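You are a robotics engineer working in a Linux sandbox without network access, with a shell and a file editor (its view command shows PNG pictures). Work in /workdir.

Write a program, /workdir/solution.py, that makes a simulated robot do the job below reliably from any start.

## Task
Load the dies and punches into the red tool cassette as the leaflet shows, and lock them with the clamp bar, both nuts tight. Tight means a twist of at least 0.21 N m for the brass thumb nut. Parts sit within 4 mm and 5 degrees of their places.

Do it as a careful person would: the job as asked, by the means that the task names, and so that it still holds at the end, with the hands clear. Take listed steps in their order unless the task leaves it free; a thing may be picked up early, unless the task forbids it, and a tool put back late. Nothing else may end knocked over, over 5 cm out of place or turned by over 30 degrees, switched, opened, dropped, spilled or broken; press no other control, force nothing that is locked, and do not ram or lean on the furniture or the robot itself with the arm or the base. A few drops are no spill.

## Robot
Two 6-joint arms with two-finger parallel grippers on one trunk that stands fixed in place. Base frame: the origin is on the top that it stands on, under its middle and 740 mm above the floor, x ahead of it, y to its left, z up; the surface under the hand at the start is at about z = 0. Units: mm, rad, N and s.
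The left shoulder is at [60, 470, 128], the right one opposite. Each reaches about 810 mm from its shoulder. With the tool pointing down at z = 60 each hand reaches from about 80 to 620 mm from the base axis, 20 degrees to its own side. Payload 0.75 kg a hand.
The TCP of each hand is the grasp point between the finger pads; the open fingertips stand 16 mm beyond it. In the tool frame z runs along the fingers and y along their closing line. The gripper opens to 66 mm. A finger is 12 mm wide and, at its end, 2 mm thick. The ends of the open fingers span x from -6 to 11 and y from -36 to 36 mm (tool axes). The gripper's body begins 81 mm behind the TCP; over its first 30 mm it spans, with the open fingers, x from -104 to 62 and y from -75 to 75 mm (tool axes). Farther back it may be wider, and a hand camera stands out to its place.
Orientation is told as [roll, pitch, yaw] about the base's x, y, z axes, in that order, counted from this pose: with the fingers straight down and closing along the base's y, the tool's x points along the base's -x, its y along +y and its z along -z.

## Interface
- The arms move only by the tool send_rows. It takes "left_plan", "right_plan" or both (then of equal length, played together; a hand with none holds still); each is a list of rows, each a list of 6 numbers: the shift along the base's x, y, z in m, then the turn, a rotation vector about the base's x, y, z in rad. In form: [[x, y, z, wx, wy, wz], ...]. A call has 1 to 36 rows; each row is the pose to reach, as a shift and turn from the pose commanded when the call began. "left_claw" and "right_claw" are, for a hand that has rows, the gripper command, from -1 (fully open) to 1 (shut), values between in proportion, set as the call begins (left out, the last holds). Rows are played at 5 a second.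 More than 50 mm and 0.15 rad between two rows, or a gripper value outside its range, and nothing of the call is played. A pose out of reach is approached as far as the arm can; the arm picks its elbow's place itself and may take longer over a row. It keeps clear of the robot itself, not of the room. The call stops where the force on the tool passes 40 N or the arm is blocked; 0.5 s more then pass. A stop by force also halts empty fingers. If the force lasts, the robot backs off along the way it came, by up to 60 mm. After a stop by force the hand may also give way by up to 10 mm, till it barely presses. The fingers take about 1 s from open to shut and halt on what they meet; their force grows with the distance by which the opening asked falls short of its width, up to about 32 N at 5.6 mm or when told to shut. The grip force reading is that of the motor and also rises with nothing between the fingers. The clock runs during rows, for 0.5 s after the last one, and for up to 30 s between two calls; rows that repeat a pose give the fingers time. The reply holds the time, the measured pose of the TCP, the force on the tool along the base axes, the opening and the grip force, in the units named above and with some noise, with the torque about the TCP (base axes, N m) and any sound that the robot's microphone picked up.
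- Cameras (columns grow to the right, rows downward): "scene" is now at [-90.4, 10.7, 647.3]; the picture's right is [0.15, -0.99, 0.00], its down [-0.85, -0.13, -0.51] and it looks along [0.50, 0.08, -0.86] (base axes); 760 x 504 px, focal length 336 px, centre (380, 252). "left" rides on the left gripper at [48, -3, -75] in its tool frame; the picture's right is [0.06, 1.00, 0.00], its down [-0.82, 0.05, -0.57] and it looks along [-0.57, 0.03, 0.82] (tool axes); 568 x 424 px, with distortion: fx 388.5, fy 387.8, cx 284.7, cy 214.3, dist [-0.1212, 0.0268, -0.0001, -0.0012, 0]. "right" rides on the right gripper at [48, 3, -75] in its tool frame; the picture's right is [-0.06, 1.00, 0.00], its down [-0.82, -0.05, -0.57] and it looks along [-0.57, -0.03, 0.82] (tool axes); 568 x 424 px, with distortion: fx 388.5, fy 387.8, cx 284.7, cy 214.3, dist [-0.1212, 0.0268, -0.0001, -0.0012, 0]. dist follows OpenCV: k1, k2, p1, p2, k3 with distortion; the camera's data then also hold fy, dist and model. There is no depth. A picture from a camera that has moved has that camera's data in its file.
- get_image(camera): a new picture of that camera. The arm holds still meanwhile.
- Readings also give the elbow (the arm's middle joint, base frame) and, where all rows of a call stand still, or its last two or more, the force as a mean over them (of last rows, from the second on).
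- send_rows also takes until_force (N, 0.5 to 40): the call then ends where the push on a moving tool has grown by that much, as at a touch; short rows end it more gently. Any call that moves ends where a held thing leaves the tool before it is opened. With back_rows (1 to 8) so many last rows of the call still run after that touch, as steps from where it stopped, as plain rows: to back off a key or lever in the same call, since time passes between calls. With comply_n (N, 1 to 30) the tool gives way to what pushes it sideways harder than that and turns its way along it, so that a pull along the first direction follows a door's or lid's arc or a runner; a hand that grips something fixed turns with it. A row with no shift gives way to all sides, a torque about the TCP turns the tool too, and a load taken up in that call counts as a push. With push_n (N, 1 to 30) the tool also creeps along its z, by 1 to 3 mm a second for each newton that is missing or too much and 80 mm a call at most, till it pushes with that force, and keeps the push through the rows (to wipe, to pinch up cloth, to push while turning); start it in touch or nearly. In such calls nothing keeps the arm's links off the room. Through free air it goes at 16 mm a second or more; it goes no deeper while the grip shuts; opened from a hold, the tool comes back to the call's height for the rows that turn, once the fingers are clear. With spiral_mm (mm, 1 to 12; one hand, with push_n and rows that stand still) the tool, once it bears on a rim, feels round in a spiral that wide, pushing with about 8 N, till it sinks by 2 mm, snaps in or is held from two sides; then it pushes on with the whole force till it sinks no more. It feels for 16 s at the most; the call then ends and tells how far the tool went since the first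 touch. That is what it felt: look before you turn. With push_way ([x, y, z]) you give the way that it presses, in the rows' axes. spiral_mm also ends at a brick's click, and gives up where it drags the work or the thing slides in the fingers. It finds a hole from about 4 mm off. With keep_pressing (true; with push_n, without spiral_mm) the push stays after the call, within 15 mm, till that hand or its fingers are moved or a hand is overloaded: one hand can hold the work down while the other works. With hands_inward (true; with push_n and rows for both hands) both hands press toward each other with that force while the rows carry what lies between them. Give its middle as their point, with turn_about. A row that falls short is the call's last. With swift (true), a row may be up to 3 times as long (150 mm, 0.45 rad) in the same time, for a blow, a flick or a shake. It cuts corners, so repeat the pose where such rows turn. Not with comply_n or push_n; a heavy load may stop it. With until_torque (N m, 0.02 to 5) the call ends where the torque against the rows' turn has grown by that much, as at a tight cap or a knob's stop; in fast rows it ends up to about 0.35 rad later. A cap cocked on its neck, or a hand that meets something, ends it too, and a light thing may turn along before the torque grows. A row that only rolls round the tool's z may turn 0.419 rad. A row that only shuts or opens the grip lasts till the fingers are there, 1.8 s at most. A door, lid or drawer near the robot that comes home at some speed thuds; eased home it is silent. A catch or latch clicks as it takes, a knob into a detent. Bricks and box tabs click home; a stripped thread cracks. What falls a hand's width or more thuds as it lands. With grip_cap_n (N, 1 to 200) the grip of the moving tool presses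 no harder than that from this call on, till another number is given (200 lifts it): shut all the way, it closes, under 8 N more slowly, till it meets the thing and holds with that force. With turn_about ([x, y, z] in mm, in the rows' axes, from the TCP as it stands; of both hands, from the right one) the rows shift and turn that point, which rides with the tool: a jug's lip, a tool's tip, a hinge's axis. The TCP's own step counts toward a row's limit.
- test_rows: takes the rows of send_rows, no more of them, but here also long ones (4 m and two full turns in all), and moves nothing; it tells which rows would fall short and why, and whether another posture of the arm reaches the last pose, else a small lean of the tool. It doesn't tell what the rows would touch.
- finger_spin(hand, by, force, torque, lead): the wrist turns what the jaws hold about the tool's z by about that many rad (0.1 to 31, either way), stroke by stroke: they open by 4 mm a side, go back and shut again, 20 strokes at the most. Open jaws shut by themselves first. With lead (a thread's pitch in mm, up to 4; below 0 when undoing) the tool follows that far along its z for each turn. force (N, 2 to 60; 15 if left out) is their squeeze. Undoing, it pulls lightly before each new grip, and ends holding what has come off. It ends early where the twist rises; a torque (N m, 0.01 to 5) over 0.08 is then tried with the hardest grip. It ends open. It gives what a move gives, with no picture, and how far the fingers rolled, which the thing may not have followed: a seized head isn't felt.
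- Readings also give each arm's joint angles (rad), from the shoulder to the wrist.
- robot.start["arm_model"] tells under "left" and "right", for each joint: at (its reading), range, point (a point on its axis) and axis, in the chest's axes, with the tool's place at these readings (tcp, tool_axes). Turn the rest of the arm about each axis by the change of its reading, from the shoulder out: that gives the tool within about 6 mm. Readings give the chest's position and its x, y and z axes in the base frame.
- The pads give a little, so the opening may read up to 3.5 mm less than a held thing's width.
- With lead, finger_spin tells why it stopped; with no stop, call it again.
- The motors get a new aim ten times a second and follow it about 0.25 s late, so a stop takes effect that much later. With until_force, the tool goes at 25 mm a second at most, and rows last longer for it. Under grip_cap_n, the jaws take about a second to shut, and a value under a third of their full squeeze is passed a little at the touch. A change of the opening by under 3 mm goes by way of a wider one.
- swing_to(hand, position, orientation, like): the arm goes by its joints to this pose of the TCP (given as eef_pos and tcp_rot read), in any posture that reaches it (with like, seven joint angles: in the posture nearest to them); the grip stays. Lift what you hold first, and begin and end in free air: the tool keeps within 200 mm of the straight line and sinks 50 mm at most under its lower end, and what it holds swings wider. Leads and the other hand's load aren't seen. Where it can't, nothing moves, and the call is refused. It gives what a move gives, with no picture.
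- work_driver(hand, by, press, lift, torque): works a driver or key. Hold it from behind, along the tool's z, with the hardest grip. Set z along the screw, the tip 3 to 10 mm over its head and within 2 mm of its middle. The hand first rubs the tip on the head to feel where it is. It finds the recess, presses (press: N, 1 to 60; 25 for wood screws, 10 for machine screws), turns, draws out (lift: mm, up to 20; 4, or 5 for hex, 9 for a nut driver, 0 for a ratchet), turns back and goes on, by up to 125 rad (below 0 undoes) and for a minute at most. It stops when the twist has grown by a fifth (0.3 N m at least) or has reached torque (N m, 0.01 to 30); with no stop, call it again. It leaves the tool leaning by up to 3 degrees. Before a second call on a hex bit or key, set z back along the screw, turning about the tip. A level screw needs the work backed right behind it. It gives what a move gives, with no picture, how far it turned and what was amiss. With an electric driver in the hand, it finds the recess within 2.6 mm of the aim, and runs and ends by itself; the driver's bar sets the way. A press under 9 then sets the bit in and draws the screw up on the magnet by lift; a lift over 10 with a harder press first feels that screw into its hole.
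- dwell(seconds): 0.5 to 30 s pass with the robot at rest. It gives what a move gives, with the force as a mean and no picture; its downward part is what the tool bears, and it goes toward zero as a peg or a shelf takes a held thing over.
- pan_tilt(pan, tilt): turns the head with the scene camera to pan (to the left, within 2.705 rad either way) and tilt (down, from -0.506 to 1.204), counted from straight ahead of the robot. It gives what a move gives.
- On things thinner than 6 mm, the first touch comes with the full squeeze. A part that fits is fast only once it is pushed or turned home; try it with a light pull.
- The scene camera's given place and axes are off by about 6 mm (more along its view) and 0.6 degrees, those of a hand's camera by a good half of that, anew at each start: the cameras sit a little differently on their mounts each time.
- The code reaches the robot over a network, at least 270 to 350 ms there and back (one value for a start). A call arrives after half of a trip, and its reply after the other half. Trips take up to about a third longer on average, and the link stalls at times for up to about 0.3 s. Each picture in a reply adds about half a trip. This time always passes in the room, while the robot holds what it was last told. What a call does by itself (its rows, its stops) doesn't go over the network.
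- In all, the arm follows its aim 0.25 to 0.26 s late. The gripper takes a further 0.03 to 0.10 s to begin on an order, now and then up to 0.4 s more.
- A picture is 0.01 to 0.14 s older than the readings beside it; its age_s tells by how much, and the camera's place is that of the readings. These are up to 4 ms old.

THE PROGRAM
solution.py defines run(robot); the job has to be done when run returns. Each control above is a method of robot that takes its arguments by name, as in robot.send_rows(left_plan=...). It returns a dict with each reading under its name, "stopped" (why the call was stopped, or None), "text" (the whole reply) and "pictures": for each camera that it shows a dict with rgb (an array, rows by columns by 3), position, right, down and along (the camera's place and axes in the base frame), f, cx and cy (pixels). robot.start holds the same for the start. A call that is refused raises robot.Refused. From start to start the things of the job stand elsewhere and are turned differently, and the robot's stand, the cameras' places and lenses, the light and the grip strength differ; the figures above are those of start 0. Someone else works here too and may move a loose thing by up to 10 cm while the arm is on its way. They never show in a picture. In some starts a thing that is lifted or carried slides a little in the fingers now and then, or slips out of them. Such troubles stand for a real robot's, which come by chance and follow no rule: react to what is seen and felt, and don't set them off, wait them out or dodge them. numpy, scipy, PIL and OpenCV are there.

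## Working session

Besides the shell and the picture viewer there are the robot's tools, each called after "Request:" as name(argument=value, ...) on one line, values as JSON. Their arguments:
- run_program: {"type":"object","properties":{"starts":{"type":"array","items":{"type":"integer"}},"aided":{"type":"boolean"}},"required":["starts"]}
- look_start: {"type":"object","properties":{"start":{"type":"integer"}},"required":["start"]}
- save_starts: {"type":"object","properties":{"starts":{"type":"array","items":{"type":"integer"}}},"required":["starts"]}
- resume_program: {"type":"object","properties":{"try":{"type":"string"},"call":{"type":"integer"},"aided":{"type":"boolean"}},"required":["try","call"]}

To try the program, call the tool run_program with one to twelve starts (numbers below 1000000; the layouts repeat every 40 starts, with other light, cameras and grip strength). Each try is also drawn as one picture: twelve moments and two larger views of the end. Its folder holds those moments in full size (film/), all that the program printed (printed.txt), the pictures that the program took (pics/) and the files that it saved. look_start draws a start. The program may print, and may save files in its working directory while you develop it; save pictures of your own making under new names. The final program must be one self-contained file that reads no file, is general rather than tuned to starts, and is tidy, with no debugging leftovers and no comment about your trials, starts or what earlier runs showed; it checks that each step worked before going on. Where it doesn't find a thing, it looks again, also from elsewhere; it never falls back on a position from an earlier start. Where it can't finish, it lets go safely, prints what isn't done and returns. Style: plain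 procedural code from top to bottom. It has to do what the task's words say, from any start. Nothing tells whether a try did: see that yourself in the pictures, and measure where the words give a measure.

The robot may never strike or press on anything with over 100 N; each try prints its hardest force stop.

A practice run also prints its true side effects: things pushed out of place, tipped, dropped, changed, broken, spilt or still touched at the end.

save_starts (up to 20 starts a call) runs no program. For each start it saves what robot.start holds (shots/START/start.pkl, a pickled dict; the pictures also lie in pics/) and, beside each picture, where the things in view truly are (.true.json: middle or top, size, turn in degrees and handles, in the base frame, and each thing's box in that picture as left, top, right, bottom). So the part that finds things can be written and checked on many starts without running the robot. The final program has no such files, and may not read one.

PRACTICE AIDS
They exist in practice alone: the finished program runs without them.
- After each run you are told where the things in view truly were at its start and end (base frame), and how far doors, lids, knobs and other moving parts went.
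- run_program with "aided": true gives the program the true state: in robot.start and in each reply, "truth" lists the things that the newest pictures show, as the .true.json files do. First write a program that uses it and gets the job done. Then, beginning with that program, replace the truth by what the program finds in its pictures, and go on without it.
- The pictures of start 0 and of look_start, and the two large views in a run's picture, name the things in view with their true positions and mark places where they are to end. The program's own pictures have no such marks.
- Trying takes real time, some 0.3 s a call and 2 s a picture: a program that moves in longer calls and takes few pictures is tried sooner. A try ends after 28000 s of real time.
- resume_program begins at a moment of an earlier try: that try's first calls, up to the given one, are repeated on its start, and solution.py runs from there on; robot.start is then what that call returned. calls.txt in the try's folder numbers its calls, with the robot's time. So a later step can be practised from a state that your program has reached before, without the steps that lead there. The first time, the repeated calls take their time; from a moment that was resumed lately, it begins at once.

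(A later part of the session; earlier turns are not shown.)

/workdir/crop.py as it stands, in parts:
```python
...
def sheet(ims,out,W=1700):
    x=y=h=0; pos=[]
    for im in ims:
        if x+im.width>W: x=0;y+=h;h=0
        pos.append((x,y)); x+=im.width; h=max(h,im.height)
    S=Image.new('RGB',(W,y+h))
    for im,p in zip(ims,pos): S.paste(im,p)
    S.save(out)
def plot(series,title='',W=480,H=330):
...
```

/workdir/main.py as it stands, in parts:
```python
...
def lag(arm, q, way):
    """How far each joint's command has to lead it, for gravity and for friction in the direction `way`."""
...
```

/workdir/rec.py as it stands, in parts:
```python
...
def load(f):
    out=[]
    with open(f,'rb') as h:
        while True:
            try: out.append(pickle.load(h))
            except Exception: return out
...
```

```bash
cd /workdir; grep -v "look_over: had 11 now 11\|feel True" runs/025_start45/trace.txt | cut -c1-190 | grep -v "fit pick\|fit screw\|nut: z\| spot " | head -90
```

```text
 102   380 look_over: had 0 now 11 unknown [array([ 669., -552.])]
 102   380 PLAN ear punch    c=[ 194.6 -102.2   40.3] tilt   0.2 yaw -158.8 sc right cost 2.5 theta 0 width 26.0 open 36.0 last True -> c=[322.6 -13.2  50. ] tilt   0.0 yaw   90.0 cpu 1
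 117   418   in hand True open 25.7 slid [-0.31  1.78 -0.08  0.1  -0.13 -0.15] cpu 0
 119   422   feel False -0.5,-0.9,-2.5 -0.7,0.9,3.2
 119   422   lower from 25 False miss [-0.68 -3.14 13.18] rot [ 0.12  0.18 -0.27]
 121   424   in hand True open 25.7 slid [-0.03  0.11  0.06 -0.02  0.02  0.01] cpu 0
 126   432   lower from 25 True miss [ 0.27  0.49 -0.09] rot [-0.03 -0.1  -0.03]
 130   437   fit set_down ear punch    c=[322.4 -13.9  49.6] tilt   0.2 yaw   90.0 score 119 seen 173 sh [0.76 1.   0.  ] moved [-0.02 -0.75 -0.39 -0.01 -0.22 -0.02]
 132   445 PLAN ear punch    c=[ 444.3 -455.9   13.8] tilt 102.1 yaw   66.6 sc right cost 9.6 theta 105 width 39.5 open 49.5 last False -> c=[ 460.  -400.    13.7] tilt 102.0 yaw    0.0 cpu 
 146   478   in hand True open 39.5 slid [ 0.04  1.13  0.41 -0.55  1.04 -0.51] cpu 1
 150   485   lower from 25 True miss [-0.66  0.4  -0.26] rot [ 0.13 -0.1  -0.09]
 154   490   fit set_down ear punch    c=[ 456.7 -399.2   13.5] tilt 101.6 yaw    0.8 score 136 seen 173 sh [0.77 1.   0.  ] moved [-3.82  0.82 -0.53 -0.41 -0.1   0.78]
 156   496 PLAN ear punch    c=[ 456.7 -399.2   13.5] tilt 101.6 yaw    0.8 sc right cost 6.1 theta 45 width 39.5 open 49.5 last True -> c=[ 322.6 -127.    50. ] tilt   0.0 yaw  -90.0 cpu 2
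 168   530   in hand True open 39.8 slid [-0.18 -0.17  0.24  0.07  0.39  0.08] cpu 1
 173   539   lower from 25 True miss [-0.14  0.13  1.24] rot [ 0.47 -0.21  0.17]
 177   544   fit set_down ear punch    c=[ 322.7 -126.9   49.9] tilt   0.3 yaw  -90.4 score 92 seen 110 sh [0.81 1.   0.  ] moved [ 0.35  0.13 -0.09 -0.04 -0.28 -0.38]
 179   549 PLAN orange punch c=[ 329.1 -529.4   13.6] tilt 102.0 yaw   37.1 sc right cost 6.9 theta 67 width 34.5 open 44.5 last False -> c=[ 460.  -300.    40.2] tilt   0.0 yaw  150.0 cpu 2
 193   582   in hand True open 34.4 slid [-0.22 -0.38 -0.21 -0.26  0.22 -0.07] cpu 0
 197   590   lower from 25 True miss [ 2.87 -0.08  1.12] rot [ 0.27 -0.43  0.02]
 201   595   fit set_down orange punch c=[ 462.9 -300.3   40.7] tilt   0.2 yaw  149.9 score 170 seen 200 sh [0.76 1.   0.9 ] moved [ 2.81 -0.43  0.42 -0.2   0.1  -0.1 ]
 203   602 PLAN orange punch c=[ 462.9 -300.3   40.7] tilt   0.2 yaw  149.9 sc right cost 2.7 theta 0 width 26.0 open 36.0 last True -> c=[322.6 -56.8  50. ] tilt   0.0 yaw   90.0 cpu 1
 217   633   in hand False open 25.8 slid [-0.  0.  0.  0. -0.  0.] cpu 2
 217   633 PRINT Setback: the orange punch is not to be made out in the hand
 217   633 RECOVER NoneType: None
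 221   641   in hand False open 25.8 slid [-0.  0.  0.  0. -0.  0.] cpu 2
 225   650   lower from 25 True miss [-0.41  0.2  -0.12] rot [0.09 0.03 0.16]
 229   655   fit set_down orange punch c=[ 443.6 -200.    40.1] tilt   0.2 yaw   90.4 score 84 seen 159 sh [0.74 0.73 0.  ] moved [ 3.74  0.   -0.12  0.07 -0.19  0.42]
 231   660 PLAN orange punch c=[ 443.6 -200.    40.1] tilt   0.2 yaw   90.4 sc right cost 2.5 theta 0 width 26.0 open 36.0 last True -> c=[322.6 -56.8  50. ] tilt   0.0 yaw   90.0 cpu 0
 243   686   in hand True open 25.9 slid [-0.09  0.2   0.31  0.03  0.34 -0.19] cpu 0
 256   706   lower from 95 True miss [ 0.01 -0.58 -0.15] rot [-0.36  0.15 -0.01]
 260   711   fit set_down orange punch c=[322.3 -57.1  50. ] tilt   0.1 yaw   89.8 score 75 seen 129 sh [0.74 1.   0.  ] moved [-0.3  -0.18  0.09  0.11 -0.01 -0.24]
 262   718 PLAN blue punch   c=[ 310.  -240.7   25.4] tilt  68.2 yaw  -92.6 sc right cost 3.9 theta 52 width 26.0 open 36.0 last True -> c=[322.6 -87.7  50. ] tilt   0.0 yaw  -90.0 cpu 1
 275   748   in hand True open 25.5 slid [-0.32 -0.1   0.1   0.35  0.22 -0.25] cpu 0
 288   769   lower from 95 True miss [0.2  1.62 0.31] rot [-0.02  0.02  0.37]
 292   774   fit set_down blue punch   c=[322.7 -88.3  50. ] tilt   0.0 yaw  -90.0 score 29 seen 55 sh [0.73 1.   0.  ] moved [ 0.05 -0.57  0.07 -0.01 -0.03 -0.01]
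 294   780 PLAN green die    c=[406.1 198.6  29.7] tilt   0.2 yaw    3.0 score left cost 2.5 theta 0 width 26.0 open 36.0 last True -> c=[258.8 -19.1  39.1] tilt   0.0 yaw   90.0 cpu 1
 309   811   in hand False open 25.7 slid [-0.  0. -0.  0. -0. -0.] cpu 2
 309   811 PRINT Setback: the green die is not to be made out in the hand
 309   811 RECOVER NoneType: None
 313   823   in hand False open 25.7 slid [-0.  0. -0.  0. -0. -0.] cpu 2
 317   832   lower from 25 True miss [ 0.98 -0.76  0.71] rot [-0.   -0.12 -0.06]
 321   837   fit set_down green die    c=[ 81.4 142.7  29.6] tilt   0.1 yaw    1.2 score 127 seen 185 sh [0.81 1.   0.  ] moved [ 1.42  2.65  0.15 -0.09 -0.12  1.18]
 323   844 PLAN green die    c=[ 81.4 142.7  29.6] tilt   0.1 yaw    1.2 score left cost 2.5 theta 0 width 26.0 open 36.0 last True -> c=[258.8 -19.1  39.1] tilt   0.0 yaw   90.0 cpu 1
 334   870   in hand True open 25.8 slid [ 0.34  0.81  0.72  0.68  0.18 -0.12] cpu 1
 339   879   lower from 25 True miss [-0.1  -0.29  0.66] rot [-0.46 -0.13  0.05]
 343   884   fit set_down green die    c=[258.8 -18.8  39.2] tilt   0.2 yaw   90.1 score 107 seen 160 sh [0.79 1.   0.  ] moved [ 0.06  0.18  0.06 -0.09 -0.14  0.11]
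 345   892 PLAN red die      c=[188.7  58.5  29.5] tilt   0.1 yaw  100.0 score right cost 2.5 theta 0 width 26.0 open 36.0 last True -> c=[258.8 -48.4  39.1] tilt   0.0 yaw   90.0 cpu 1
 358   918   in hand True open 25.6 slid [-0.26 -0.21  0.41  0.02 -0.09  0.26] cpu 1
 368   934   lower from 70 True miss [-0.32 -0.76  0.2 ] rot [-0.51 -0.25 -0.08]
 372   939   fit set_down red die      c=[258.6 -49.3  39.2] tilt   0.0 yaw   90.2 score 79 seen 119 sh [0.78 1.   0.  ] moved [-0.21 -0.94  0.09  0.01 -0.02  0.15]
 374   944 PLAN blue die     c=[110.2 -44.7  29.9] tilt   0.2 yaw   -1.3 score right cost 2.5 theta 0 width 26.0 open 36.0 last True -> c=[258.8 -83.8  39.1] tilt   0.0 yaw   90.0 cpu 1
 388   975   in hand True open 25.9 slid [-0.27 -0.42  0.92 -0.17 -0.15 -0.08] cpu 1
 398   991   lower from 70 True miss [0.02 0.59 0.1 ] rot [-0.09 -0.04 -0.06]
 402   997   fit set_down blue die     c=[258.8 -83.4  39.2] tilt   0.1 yaw   90.0 score 130 seen 200 sh [0.77 1.   0.  ] moved [-0.07  0.33  0.11 -0.09  0.01 -0.01]
 404  1003 PLAN yellow die   c=[180.7 166.9  29.5] tilt   0.1 yaw  103.1 score left cost 2.9 theta 23 width 26.0 open 36.0 last True -> c=[ 258.8 -124.6   39.1] tilt   0.0 yaw  -90.0 cpu 1
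 418  1035   in hand True open 25.5 slid [ 1.42  0.64  0.58 -0.02  5.65 -0.7 ] cpu 0
 420  1039   feel False -0.5,-0.2,0.6 -0.1,-2.9,3.7
 420  1039   lower from 70 False miss [-0.13 -2.86 56.85] rot [-0.65  0.17 -0.05]
 422  1041   in hand True open 25.5 slid [ 0.96  0.13  0.26 -0.33  0.66 -0.19] cpu 0
 423  1044   STOP stopped in row 3 (left hand): the force on the tool passed its limit at 40 N (the readings are from after the stop); the commanded pose is now the measured one follow glide
 423  1044 PRINT Setback: stopped in row 3 (left hand): the force on the tool passed its limit at 40 N (the readings are from after the stop); the commanded pose is now the measured one
 423  1044 RECOVER NoneType: None
 426  1048   in hand True open 25.5 slid [-2.41  0.13 -1.29 -0.22 -8.19 -0.3 ] cpu 0
 430  1055   lower from 25 True miss [-0.11  0.03  0.62] rot [ 0.03 -0.08  0.07]
 434  1060   fit set_down yellow die   c=[ 140.8 -120.1   29.5] tilt   0.1 yaw -120.0 score 91 seen 138 sh [0.81 0.98 0.  ] moved [ 0.83 -0.04  0.15  0.05 -0.06  0.03]
 436  1066 PLAN yellow die   c=[ 140.8 -120.1   29.5] tilt   0.1 yaw -120.0 sc right cost 2.5 theta 0 width 26.0 open 36.0 last True -> c=[ 258.8 -124.6   39.1] tilt   0.0 yaw   90.0 cpu 1
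 450  1095   in hand True open 25.6 slid [-0.67  0.91  0.45  0.61  0.24 -0.37] cpu 1
 460  1111   lower from 70 True miss [-0.19 -0.37  0.34] rot [-0.43  0.36  0.03]
 464  1116   fit set_down yellow die   c=[ 258.5 -124.3   39.2] tilt   0.1 yaw   89.9 score 70 seen 126 sh [0.7 1.  0. ] moved [-0.3   0.26  0.15  0.01 -0.11 -0.11]
 466  1124 PLAN clamp bar    c=[425.5  23.5  46.5] tilt   0.2 yaw   76.5 score left cost 2.8 theta 22 width 15.3 open 25.3 last True -> c=[290.7 -70.1  77.5] tilt   0.0 yaw   90.0 cpu 1
 480  1153   in hand True open 15.7 slid [ 1.33 -0.27 -0.85  0.21  0.14 -0.04] cpu 0
 489  1168   lower from 60 False miss [ 0.59 -0.85  3.01] rot [-0.24  0.14  0.08]
 491  1170   in hand True open 15.7 slid [-1.92 -0.33  1.76 -0.22  0.15 -0.22] cpu 0
 495  1176   lower from 17 True miss [ 1.15 -0.72  0.44] rot [-0.35 -0.01 -0.09]
 499  1181   fit set_down clamp bar    c=[290.8 -69.2  77.7] tilt   0.1 yaw   89.7 score 116 seen 135 sh [0.83 0.   0.96] moved [ 0.09  0.89  0.17 -0.07  0.04 -0.28]
 501  1189 PLAN nut          c=[427.9 254.5   8.4] tilt   0.1 yaw    1.9 score left cost 2.8 theta 0 width 29.7 open 39.7 last True -> c=[290.7  47.9  56. ] tilt   0.0 yaw   90.0 cpu 3
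 516  1228   in hand True open 28.6 slid [-0.14 -2.58 -0.32  0.06 -0.24  0.53] cpu 0
 521  1235   lower from 25 True miss [-0.11 -0.32  0.53] rot [0.06 0.13 0.16]
 525  1240   fit set_down nut          c=[290.7  47.9  56.1] tilt   0.1 yaw   89.7 score 38 seen 69 sh [0.64 0.   0.81] moved [-0.02  0.02  0.12 -0.02  0.05 -0.35]
 623  1432   STOP stopped in row 14 (left hand): the torque grew by the amount asked; the commanded pose is now the measured one screw_down work [289.95  48.17  65.95]
 654  1478 PLAN nut          c=[ 222.6 -536.3    8.5] tilt   0.1 yaw   -0.4 sc right cost 3.2 theta 7 width 29.7 open 39.7 last True -> c=[ 290.7 -188.1   56. ] tilt   0.0 yaw   90.0 cpu 3
 665  1502   in hand True open 28.5 slid [ 0.03  0.13  0.59  0.11 -0.13 -0.14] cpu 0
 670  1510   lower from 25 True miss [-0.32  0.53 -0.24] rot [ 0.24  0.48 -0.37]
 674  1515   fit set_down nut          c=[ 290.4 -187.8   56. ] tilt   0.0 yaw   90.0 score 36 seen 65 sh [0.58 0.   0.91] moved [-0.3   0.3   0.03 -0.02 -0.   -0.05]
 760  1688   STOP stopped in row 14 (right hand): the torque grew by the amount asked; the commanded pose is now the measured one screw_down work [ 290.85 -188.72   64.96]
 790  1730 PRINT All parts are in the cassette and both nuts are tight.
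```

```bash
cd /workdir; cat > an1.py <<'EOF'
from dv import *
from crop import plot
import glob
np.set_printoptions(precision=1,suppress=True,linewidth=220)
D=[dict(d,run=f[-5:-3]) for f in sorted(glob.glob('/tmp/follow_025*.pk')) for d in pickle.load(open(f,'rb'))]
for d in D:
    a=dict(base=d['base'],held=dict(mass=d['mass']) if d['mass'] else None)
    d['g']=lag(a,d['q1'],np.zeros(6))*1e3; d['f']=lag(a,d['q1'],np.ones(6))*1e3-d['g']
    d['lag']=(d['sent1']+d['offsets']-d['q1'])*1e3; d['dq']=(d['q1']-d['q0'])*1e3; d['want']=(d['path'][-1]-d['q0'])*1e3; d['err']=(d['q1']-d['path'][-1])*1e3
if __name__=='__main__':
  for d in D:
    if d['run']=='55' and (229<=d['n']<=242 or 251<=d['n']<=256 or 411<=d['n']<=426): print(d['n'],d['who'][1][:5],'want',d['want'],'got',d['dq'],'lag-g',d['lag']-d['g'],'extra',d['extra']*1e3)
  ims=[]
  for j in range(6):
    S=[d for d in D if 'feel_along' in d['who']]
    ims.append(plot([(np.clip([d['dq'][j] for d in s],-25,25),np.array([(d['lag']-d['g'])[j] for d in s]),c,1.5) for s,c in (([d for d in S if d['mass']==0],'blue'),([d for d in S if 0<d['mass']<.3],'green'),([d for d in S if d['mass']>=.3],'red'))],'joint %d'%j,530,380))
  sheet(ims,'/tmp/o.png',1600)
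EOF
python3 an1.py
```

```text
230 feel_ want [ -0.8  -2.9  45.4  -3.4 -35.  -13.4] got [ -0.1  -1.1  46.2  -3.1 -37.2 -21.5] lag-g [ -3.5 -23.2  22.  -13.5  -5.7  -1.5] extra [ 1.4  0.4 16.3 -9.9 -3.9 -6.8]
231 feel_ want [ -0.7  -0.8  25.4   0.7 -24.7   4.1] got [  0.1  -3.9  30.3  -1.8 -27.5   0.9] lag-g [ -4.2 -20.1  17.1  -8.   -2.9   7.2] extra [  0.7  -1.4  15.5 -10.2  -1.7   1.3]
232 feel_ want [ -0.7   5.2  19.6   3.6 -23.5  -0.7] got [ -1.1   2.8  18.4   4.7 -23.3  -0.3] lag-g [-3.9 25.9 18.3 -5.8 -2.9  4.2] extra [-0.   1.7 10.6 -7.8  1.1  4.4]
233 feel_ want [  0.4   5.4  24.    0.  -25.7  -4.3] got [  0.6   0.7  31.8  -0.9 -33.4   1.6] lag-g [-2.3 30.5 10.5 -4.6  4.7 -4.7] extra [ 0.3  4.1 11.7 -8.9  1.   4. ]
234 feel_ want [ -0.2   8.5  13.5   2.2 -17.3  -9.8] got [ -0.2  13.5   2.7   6.1  -7.5 -11.5] lag-g [-3.6 25.6 21.2 -9.  -5.3 -2.9] extra [ 0.   8.8  3.9 -7.9  8.6 -1.9]
235 feel_ want [ -0.1  -0.3  30.7  -2.5 -34.2  -2. ] got [ -0.7  -0.2  38.4  -7.2 -38.2  -1. ] lag-g [-3.3 18.2 13.5 -9.8 -1.3 -3.9] extra [ -0.1   3.8  14.7 -11.8  -1.2  -0.1]
236 feel_ want [  0.6   5.4  10.9   6.1 -19.8  -4.8] got [  0.5   0.3  15.    4.9 -25.7  -3.5] lag-g [ 0.2 30.6  9.4 -2.5  4.9 -5.2] extra [ 0.6  3.7  7.  -7.1  2.8 -1.1]
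237 feel_ want [  0.2  11.3  13.2   2.7 -17.5  -5.1] got [ -0.1   9.6  12.3   6.7 -11.7  -7.9] lag-g [ 1.3 32.3 10.3 -7.1 -1.2 -2.4] extra [ 0.7  8.8  2.9 -5.9  8.7 -2.4]
238 feel_ want [  0.3   8.7  17.   -2.4 -28.7  -1. ] got [  1.2   8.1  20.5  -3.2 -35.7  -0.3] lag-g [  2.1  32.9   6.8 -12.3   6.   -3.1] extra [ 1.  10.5  3.8 -9.9  2.9  0.4]
239 feel_ want [ -0.9   8.2  11.5   2.4 -15.4  -4.5] got [-0.3 13.6  0.1  1.1 -6.4 -2.2] lag-g [-3.  27.6 18.1 -4.6 -3.1 -5.4] extra [ 0.1 11.1  0.3 -9.2  9.9 -0.3]
240 feel_ want [ -0.6   2.9  25.2   3.  -30.9  -6.1] got [  0.5  -0.6  32.3  -1.2 -34.3  -4. ] lag-g [-5.7 31.1 11.1 -0.1  0.4 -7.4] extra [-0.5  5.7 11.6 -7.9  1.  -2.6]
241 lower want [  5.1  25.9 -47.6   1.3  20.5   7.7] got [  2.7  23.5 -40.7   1.8  23.4   3.4] lag-g [ 5.1 33.5 -8.9 -1.1  5.3  2.5] extra [-1.5  9.3  4.6 -3.7  4.3 -4.6]
242 lower want [  1.    1.2   9.    0.9 -17.2   0.3] got [-0.6 -2.3  7.6  1.3 -9.4 -3.6] lag-g [ 4.4 34.7 12.5 -1.  -7.5  2.1] extra [-1.5  9.3  4.6 -3.7  4.3 -4.6]
252 feel_ want [ -7.    5.6  32.9  -6.1 -41.9  -5.4] got [-16.    6.7  28.5  -7.7 -40.5 -15.6] lag-g [-0.1 15.4  9.8 -3.8 -3.2  1. ] extra [-4.9 -1.1 -1.2 -2.3  2.3 -6.3]
253 feel_ want [ 10.3   7.9  34.9   2.2 -40.9   9.5] got [ 16.5   7.4  35.5   5.6 -40.9  16.9] lag-g [ 2.1 15.9  9.1 -0.8 -3.2 -0.7] extra [ 4.1 -2.1  3.3 -0.6  0.8  3.8]
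254 feel_ want [ -4.9  11.1  27.6  -2.8 -38.9  -8.1] got [ -7.6   7.4  30.   -5.  -39.3 -13.3] lag-g [-3.7 19.6  6.8 -4.9 -2.8 -1.1] extra [-2.1 -1.6  2.6 -4.   0.8 -3.5]
255 feel_ want [  3.9  16.   23.7   2.9 -37.9   4.6] got [  6.4  18.   21.1   5.3 -37.5   6.6] lag-g [ 2.3 17.7  9.5 -0.9 -3.2  2.6] extra [ 0.5  2.2  0.3 -1.8  1.2  1.7]
256 settl want [-2.4 -2.1  2.7 -2.3 -0.4 -2. ] got [-4.8  0.1  0.4 -7.3  2.1 -1.7] lag-g [ -3.7 -19.5  11.7  -2.2  -5.6  -3.3] extra [-1.9  0.1  3.  -4.1  0.8 -0.2]
412 feel_ want [  3.6   1.1  30.3   9.2 -22.    8.7] got [  9.6   0.7  20.4  13.1 -17.5  11.4] lag-g [ 1.4 19.  17.   6.1 -2.2 -0.3] extra [ 3.1 -0.2  0.6  7.1  6.2 -0.5]
414 feel_ want [-11.    1.1   2.    3.   -2.9 -11.1] got [ -7.9   0.8   2.8   3.6  -1.3 -14. ] lag-g [-4.2 18.9  6.3  9.7  0.6 -0.4] extra [ 3.1 -0.2  0.6  7.1  6.2 -0.5]
415 feel_ want [ -3.2   3.3  22.4  -1.8 -27.4   6.8] got [ -6.   -0.    9.   -0.7 -19.4   6.4] lag-g [-1.4 22.2 19.8  2.2 -7.1  5.6] extra [-0.   0.2 -0.2  6.5  4.6  2.4]
416 set_d want [  2.9  -1.8 -33.9   1.2  44.   -7.4] got [  7.4  -3.  -39.8   1.3  46.5  -3.5] lag-g [ -0.3 -17.3  -0.8   8.3   6.3  -4.3] extra [-0.   0.2 -0.2  6.5  4.6  2.4]
418 feel_ want [ -4.3   3.3  28.3  -0.4 -24.8  -0.3] got [ -8.6   0.2  25.3  -3.6 -27.3   0.5] lag-g [-4.5 23.2 15.3 10.1  0.9 -5.1] extra [-4.5  1.4  5.7  6.5  2.1 -1.5]
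419 feel_ want [  4.2   6.   26.3   2.  -23.3   3.1] got [  7.5   4.2  25.3   2.6 -20.9   4. ] lag-g [ 0.6 25.  16.3 12.2 -1.6 -0.5] extra [-0.3  4.5  8.8  9.7  4.7 -2.3]
420 feel_ want [ -3.4   5.4  23.2  -2.  -27.9   3. ] got [ -8.2   6.5  25.2  -0.2 -32.4   1.6] lag-g [-2.9 24.  14.3  3.8  2.9  0.9] extra [-3.6  6.3  9.8  9.   2.3 -3.3]
421 feel_ want [  4.8   3.2  19.3  -3.3 -20.8   5.4] got [ 5.6  5.4 10.8 -0.5 -8.  -0.8] lag-g [  4.6  21.7  22.7   1.1 -10.1   7.1] extra [ 1.3  5.2  7.8  7.2  6.8 -1.9]
422 feel_ want [ -0.9   2.7  28.7  -4.3 -37.8  10.1] got [ -0.1   5.   30.7  -7.4 -42.8  14. ] lag-g [-0.8 19.5 20.8  4.5 -4.9  3.2] extra [ 0.4  2.9 16.2  4.5 -5.9  4.3]
423 feel_ want [ -0.9   3.4  17.4   1.4 -19.7   0.2] got [ -0.1   0.7  20.3  -3.3 -22.1   6.4] lag-g [-5.3 22.1 17.9 15.1 -2.4 -3. ] extra [-0.4  0.7 14.3  7.5 -0.9  0.4]
424 feel_ want [ -0.8   8.9  15.6   2.9 -22.1  -2.1] got [ -1.7   6.3  19.1   3.1 -25.9  -2.1] lag-g [-4.4 24.7 14.4 15.3  1.4 -8.6] extra [-1.1  3.3 11.4 12.3  1.5 -5.8]
425 lower want [-3.9 -1.7  3.   0.8  0.9 -4.7] got [-4.8  1.   0.2  8.3  1.  -7.3] lag-g [ -3.5 -15.4  17.2   7.3   5.5  -6.1] extra [-0.2  6.   7.9 12.1  5.3 -5.8]
426 lower want [  3.8   3.3   7.6  -9.  -10.2   7.4] got [ 2.3  0.5  3.8 -4.3 -6.7  0.9] lag-g [ 5.4 27.5 18.3  3.9 -2.2  3.5] extra [-0.2  6.   7.9 12.1  5.3 -5.8]
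```

View /tmp/o.png

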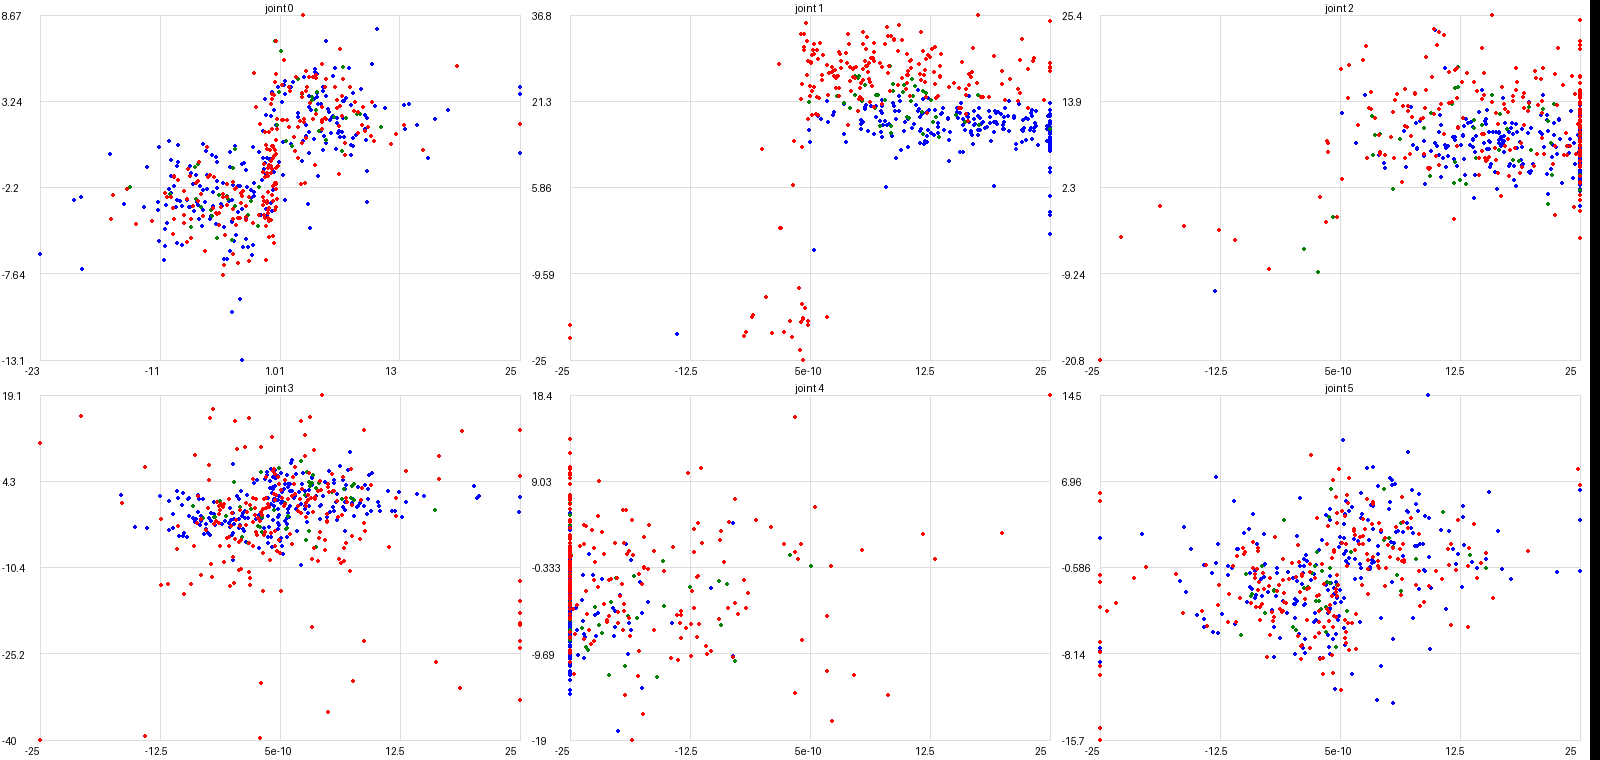

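```bash
cd /workdir; ls; cat build.sh; wc -l src/*.py; cat src/s1*.py
```

```text
__pycache__
an1.py
arm0.py
arm1.py
arm2.py
ba0.py
ba1.py
ba_1.pkl
ba_T.pkl
build.sh
crop.py
dev2.py
devlib.py
devrun.py
dv.py
fr0.py
fr1.py
fr2.pkl
fr2.py
fr3.py
fr4.py
geo.py
grip0.py
grip1.py
kin0.py
main.py
mkworlds.py
mont.py
old
pics
rec.py
replay_follow.py
runs
shots
show_truth.py
show_truth2.py
showlog.py
solution.py
src
start0
surv0.py
t1.py
t2.py
t3.py
t4.py
t5.py
t6.py
t7.py
tplan.py
vis0.py
worlds.pk
#!/bin/bash
cd /workdir; cat src/s[0-9].py > main.py
  251 src/s1.py
  201 src/s2.py
  304 src/s3.py
  137 src/s4.py
  231 src/s5.py
  109 src/s6.py
  152 src/s7.py
  195 src/s8.py
  136 src/s9.py
 1716 total
"""Loads the dies and punches into the red cassette as the leaflet shows and locks them with the clamp bar.

Poses are 4 x 4 matrices in the base frame (mm, rad).  The program fits edge models of the things to its
pictures, calibrates each arm and hand camera on the fixtures, plans every grasp against what it has seen,
and looks at the result of each step before it goes on.
"""
from itertools import product

import cv2
import numpy as np
from numpy.lib.stride_tricks import sliding_window_view
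from scipy.spatial import ConvexHull
from scipy.spatial.transform import Rotation

X, Y, Z = 0, 1, 2


class Setback(Exception):
    """A step did not go as planned."""


# ---------------------------------------------------------------------------------------------- frames

def shift(x=0.0, y=0.0, z=0.0):
    T = np.zeros(np.broadcast(x, y, z).shape + (4, 4)) + np.eye(4)
    T[..., X, 3], T[..., Y, 3], T[..., Z, 3] = x, y, z
    return T


def turn(axis, angle):
    i, j = (axis + 1) % 3, (axis + 2) % 3
    T = np.zeros(np.shape(angle) + (4, 4)) + np.eye(4)
    T[..., i, i] = T[..., j, j] = np.cos(angle)
    T[..., j, i] = np.sin(angle)
    T[..., i, j] = -T[..., j, i]
    return T


def frame(R, p):
    T = np.eye(4)
    T[:3, :3], T[:3, 3] = R, p
    return T


def twist(x):
    """The pose given by a shift and a rotation vector."""
    return frame(cv2.Rodrigues(np.array(x[3:], float))[0], x[:3])


def change(A, B):
    """Shift and rotation vector, along the outer axes, that lead from pose A to pose B."""
    return np.r_[B[:3, 3] - A[:3, 3], Rotation.from_matrix(B[:3, :3] @ A[:3, :3].T).as_rotvec()]


def changed(A, x):
    return frame(twist(x)[:3, :3] @ A[:3, :3], A[:3, 3] + x[:3])


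def inv(T):
    return np.linalg.inv(T)


def put(T, points):
    return points @ np.swapaxes(T[..., :3, :3], -1, -2) + (T[..., None, :3, 3] if T.ndim > 2 else T[:3, 3])


def norm(v):
    return np.sqrt((np.asarray(v) ** 2).sum(-1))


def pointing(yaw, pitch):
    """Tool turn with the fingers down, or leaning by `pitch` toward the heading `yaw`."""
    return turn(Z, yaw) @ turn(Y, np.pi - pitch)


# ------------------------------------------------------------------------------------------------ arms

LOWEST = np.array([-2.9, -1.6, 0.5, -2.9, 0.3, -2.98])
HIGHEST = np.array([2.9, 1.17, 2.8, 2.9, 2.12, 2.98])
UPPER_ARM, UPPER_ARM_BEND = np.hypot(59.55, 300), np.arctan2(59.55, 300)
JOINT_AXES = [Z, Y, Y, Z, Y, Z]
WIDE = 66.0


def new_arm(robot, name, side):
    """The state of one arm; `offsets`, `base` and `mount` are what the calibration corrects."""
    mount = turn(Z, -0.0602 * side) @ shift(48.3, 0, -74.4) @ turn(Y, -0.613) @ turn(Z, -np.pi / 2)
    arm = dict(robot=robot, name=name, side=side, offsets=np.zeros(6), base=shift(60, 470 * side, 128),
               mount=mount, way=np.zeros(6), extra=np.zeros(6), held=None)
    take_readings(arm, robot.start)
    arm['sent'] = arm['read']
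    return arm


def joint_frames(base, q):
    a = np.moveaxis(q, -1, 0)
    waist = base @ turn(Z, a[0])
    shoulder = waist @ turn(Y, a[1])
    elbow = shoulder @ shift(59.55, 0, 300) @ turn(Y, a[2])
    roll = elbow @ shift(z=300) @ turn(Z, a[3])
    wrist = roll @ turn(Y, a[4])
    return waist, shoulder, elbow, roll, wrist, wrist @ turn(Z, a[5]) @ shift(z=200)


def tool_at(arm, q):
    return joint_frames(arm['base'], q)[-1]


def joints_for(base, T):
    """Joint angles (elbow up) for tool poses; NaN where the arm is too short."""
    T = inv(base) @ T
    x, y, z = np.moveaxis(T[..., :3, 3] - 200 * T[..., :3, Z], -1, 0)
    with np.errstate(invalid='ignore'):
        bend = np.arccos((x * x + y * y + z * z - UPPER_ARM ** 2 - 300 ** 2) / (600 * UPPER_ARM))
    waist, elbow = np.arctan2(y, x), bend + UPPER_ARM_BEND
    shoulder = (np.arctan2(np.hypot(x, y), z) - UPPER_ARM_BEND
                - np.arctan2(300 * np.sin(bend), UPPER_ARM + 300 * np.cos(bend)))
    W = turn(Y, -shoulder - elbow) @ turn(Z, -waist) @ T
    return np.stack([waist, shoulder, elbow, np.arctan2(W[..., 1, 2], W[..., 0, 2]),
                     np.arccos(np.clip(W[..., 2, 2], -1, 1)), np.arctan2(W[..., 2, 1], -W[..., 2, 0])], -1)


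def joint_margin(arm, q):
    """The angle left to the nearest limit, or to the hand folding back on the forearm."""
    read = q - arm['offsets']
    folding = np.maximum(1.8 - q[..., 4], 2.2 - np.abs(q[..., 5]))
    return np.nan_to_num(np.minimum(np.minimum(read - LOWEST, HIGHEST - read).min(-1), folding), nan=-1)


def take_readings(arm, reply):
    name = arm['name']
    T = frame(Rotation.from_euler('xyz', reply[name + '_tcp_rot']).as_matrix(), reply[name + '_eef_pos'])
    arm['read'] = joints_for(shift(60, 470 * arm['side'], 128), T @ pointing(0, 0))
    arm['opening'], arm['twist'] = reply[name + '_opening'], reply[name + '_ft_torque'][Z]


def posture(arm):
    return arm['read'] + arm['offsets']


def tool(arm):
    return tool_at(arm, posture(arm))


def lag(arm, q, way):
    """How far each joint's command has to lead it, for gravity and for friction in the direction `way`."""
    frames = joint_frames(arm['base'], q)

    def moment(mass, place, joints):
        return mass / 1000 * np.array([np.cross(place - F[:3, 3], [0, 0, -1]) @ F[:3, axis] * (j < joints)
                                       for j, (F, axis) in enumerate(zip(frames, JOINT_AXES))])

    own = (moment(0.8, put(frames[1], np.array([42., 0, 210])), 2)
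           + moment(0.9, put(frames[2], np.array([0., 0, 150])), 3)
           + moment(0.9, put(frames[5], np.array([-10., 0, -125])), 5))
    load = moment(arm['held']['mass'], put(frames[5], np.array([0., 0, 20])), 5) if arm['held'] else 0 * own
    gravity = [0, 4.6, 6.3, 0, 0, 0] + own * [0, 23, 0, 138, 76, 0] + load * [0, 70, 60, 900, 260, 0]
    friction = [4.2, 8.0, 6.5, 3.2, 4.0, 2.8] + np.abs(own + load) * [0, 11.5, 0, 0, 0, 0]
    return (friction * way - gravity) / 1000


def send(arm, commands, **options):
    """Plays joint commands as rows; a stop or a row that falls short is a setback."""
    name, steps = arm['name'], []
    for before, after in zip([arm['sent'], *commands], commands):
        way = change(tool_at(arm, before), tool_at(arm, after))
        largest_turn = 0.13 if np.abs(after - before)[:5].max() > 1e-7 else 0.35
        count = int(max(norm(way[:3]) / 44, norm(way[3:]) / largest_turn, np.abs(after - before).max() / 0.35)) + 1
        steps += list(np.linspace(before, after, count + 1)[1:])
    for part in np.array_split(np.array(steps), (len(steps) + 35) // 36):
        start = joint_frames(np.eye(4), arm['sent'])[-1]
        rows = [(change(start, T) / [1000, 1000, 1000, 1, 1, 1]).tolist() for T in joint_frames(np.eye(4), part)[-1]]
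        reply = arm['robot'].send_rows(**{name + '_plan': rows}, **options)
        take_readings(arm, reply)
        arm['sent'] = arm['read'] if reply['stopped'] else part[-1]
        if reply['stopped']:
            raise Setback(reply['stopped'])
        if 'out of reach' in reply['text']:
            swing(arm, posture(arm))
            raise Setback('the %s arm fell short' % name)
    return reply


def follow(arm, path, learn=True):
    """Moves through joint angles.  In free air (`learn`) the error left over corrects the next commands."""
    commands, before = [], posture(arm)
    for q in path:
        arm['way'] = np.clip(arm['way'] + (q - before) / 0.0008, -1, 1)
        commands.append(q - arm['offsets'] + lag(arm, q, arm['way']) + arm['extra'])
        before = q
    reply = send(arm, np.array(commands + commands[-1:]))
    if learn:
        arm['extra'] = np.clip(arm['extra'] + np.clip(path[-1] - posture(arm), -0.02, 0.02), -0.05, 0.05)
    return reply


def line(arm, start, goal, step):
    """Joint angles along the straight way between two tool poses, `step` mm apart at the most."""
    way = change(start, goal)
    count = int(max(norm(way[:3]) / step, norm(way[3:]) / 0.07)) + 1
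    return joints_for(arm['base'], np.array([changed(start, way * (i + 1) / count) for i in range(count)]))


def glide(arm, goal, step=10, learn=True):
    path = line(arm, tool(arm), goal, step)
    if joint_margin(arm, path).min() < -0.06 or np.abs(np.diff(np.r_[[posture(arm)], path], axis=0)).max() > 0.4:
        raise Setback('the %s arm cannot follow a straight way' % arm['name'])
    follow(arm, path, learn)


def miss(arm, goal):
    """How far the fingertips, or the foot of the held part, lie from where they would be at the goal."""
    return (tool(arm) - goal)[:3] @ (arm['held']['grip'][:, 3] if arm['held'] else [0, 0, 16, 1])


def settle(arm, goal, within=0.7):
    for _ in range(3):
        if norm(miss(arm, goal) * [1, 1, 0.5]) > within:
            glide(arm, goal)


def feel_along(arm, aims, way, learn=True):
    """Goes from aim to aim in the direction `way`; False as soon as something holds the tool back."""
    for aim in aims:
        extra = arm['extra']
        glide(arm, aim, 4.5, learn)
        if miss(arm, aim) @ way < -3:
            arm['extra'] = extra
            return False
    return True


def grip(arm, opening, force=200):
    """Sets the opening; at 0 the fingers shut on what lies between them."""
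    options = {arm['name'] + '_claw': float(np.clip(1 - opening / 33, -1, 1)), 'grip_cap_n': force}
    send(arm, arm['sent'][None], **options)


def swing(arm, q):
    """Goes to a posture with the robot's own planner, after which the commanded pose is known for sure."""
    read = q - arm['offsets']
    T = joint_frames(shift(60, 470 * arm['side'], 128), read)[-1]
    rot = Rotation.from_matrix((T @ inv(pointing(0, 0)))[:3, :3]).as_euler('xyz')
    like = np.insert(read * np.where(np.array(JOINT_AXES) == Z, -arm['side'], 1), 2, 0)
    reply = arm['robot'].swing_to(hand=arm['name'], position=T[:3, 3].tolist(), orientation=rot.tolist(),
                                  like=like.tolist())
    take_readings(arm, reply)
    arm['sent'] = arm['read'] if reply['stopped'] else read
    arm['extra'] = np.zeros(6)
```

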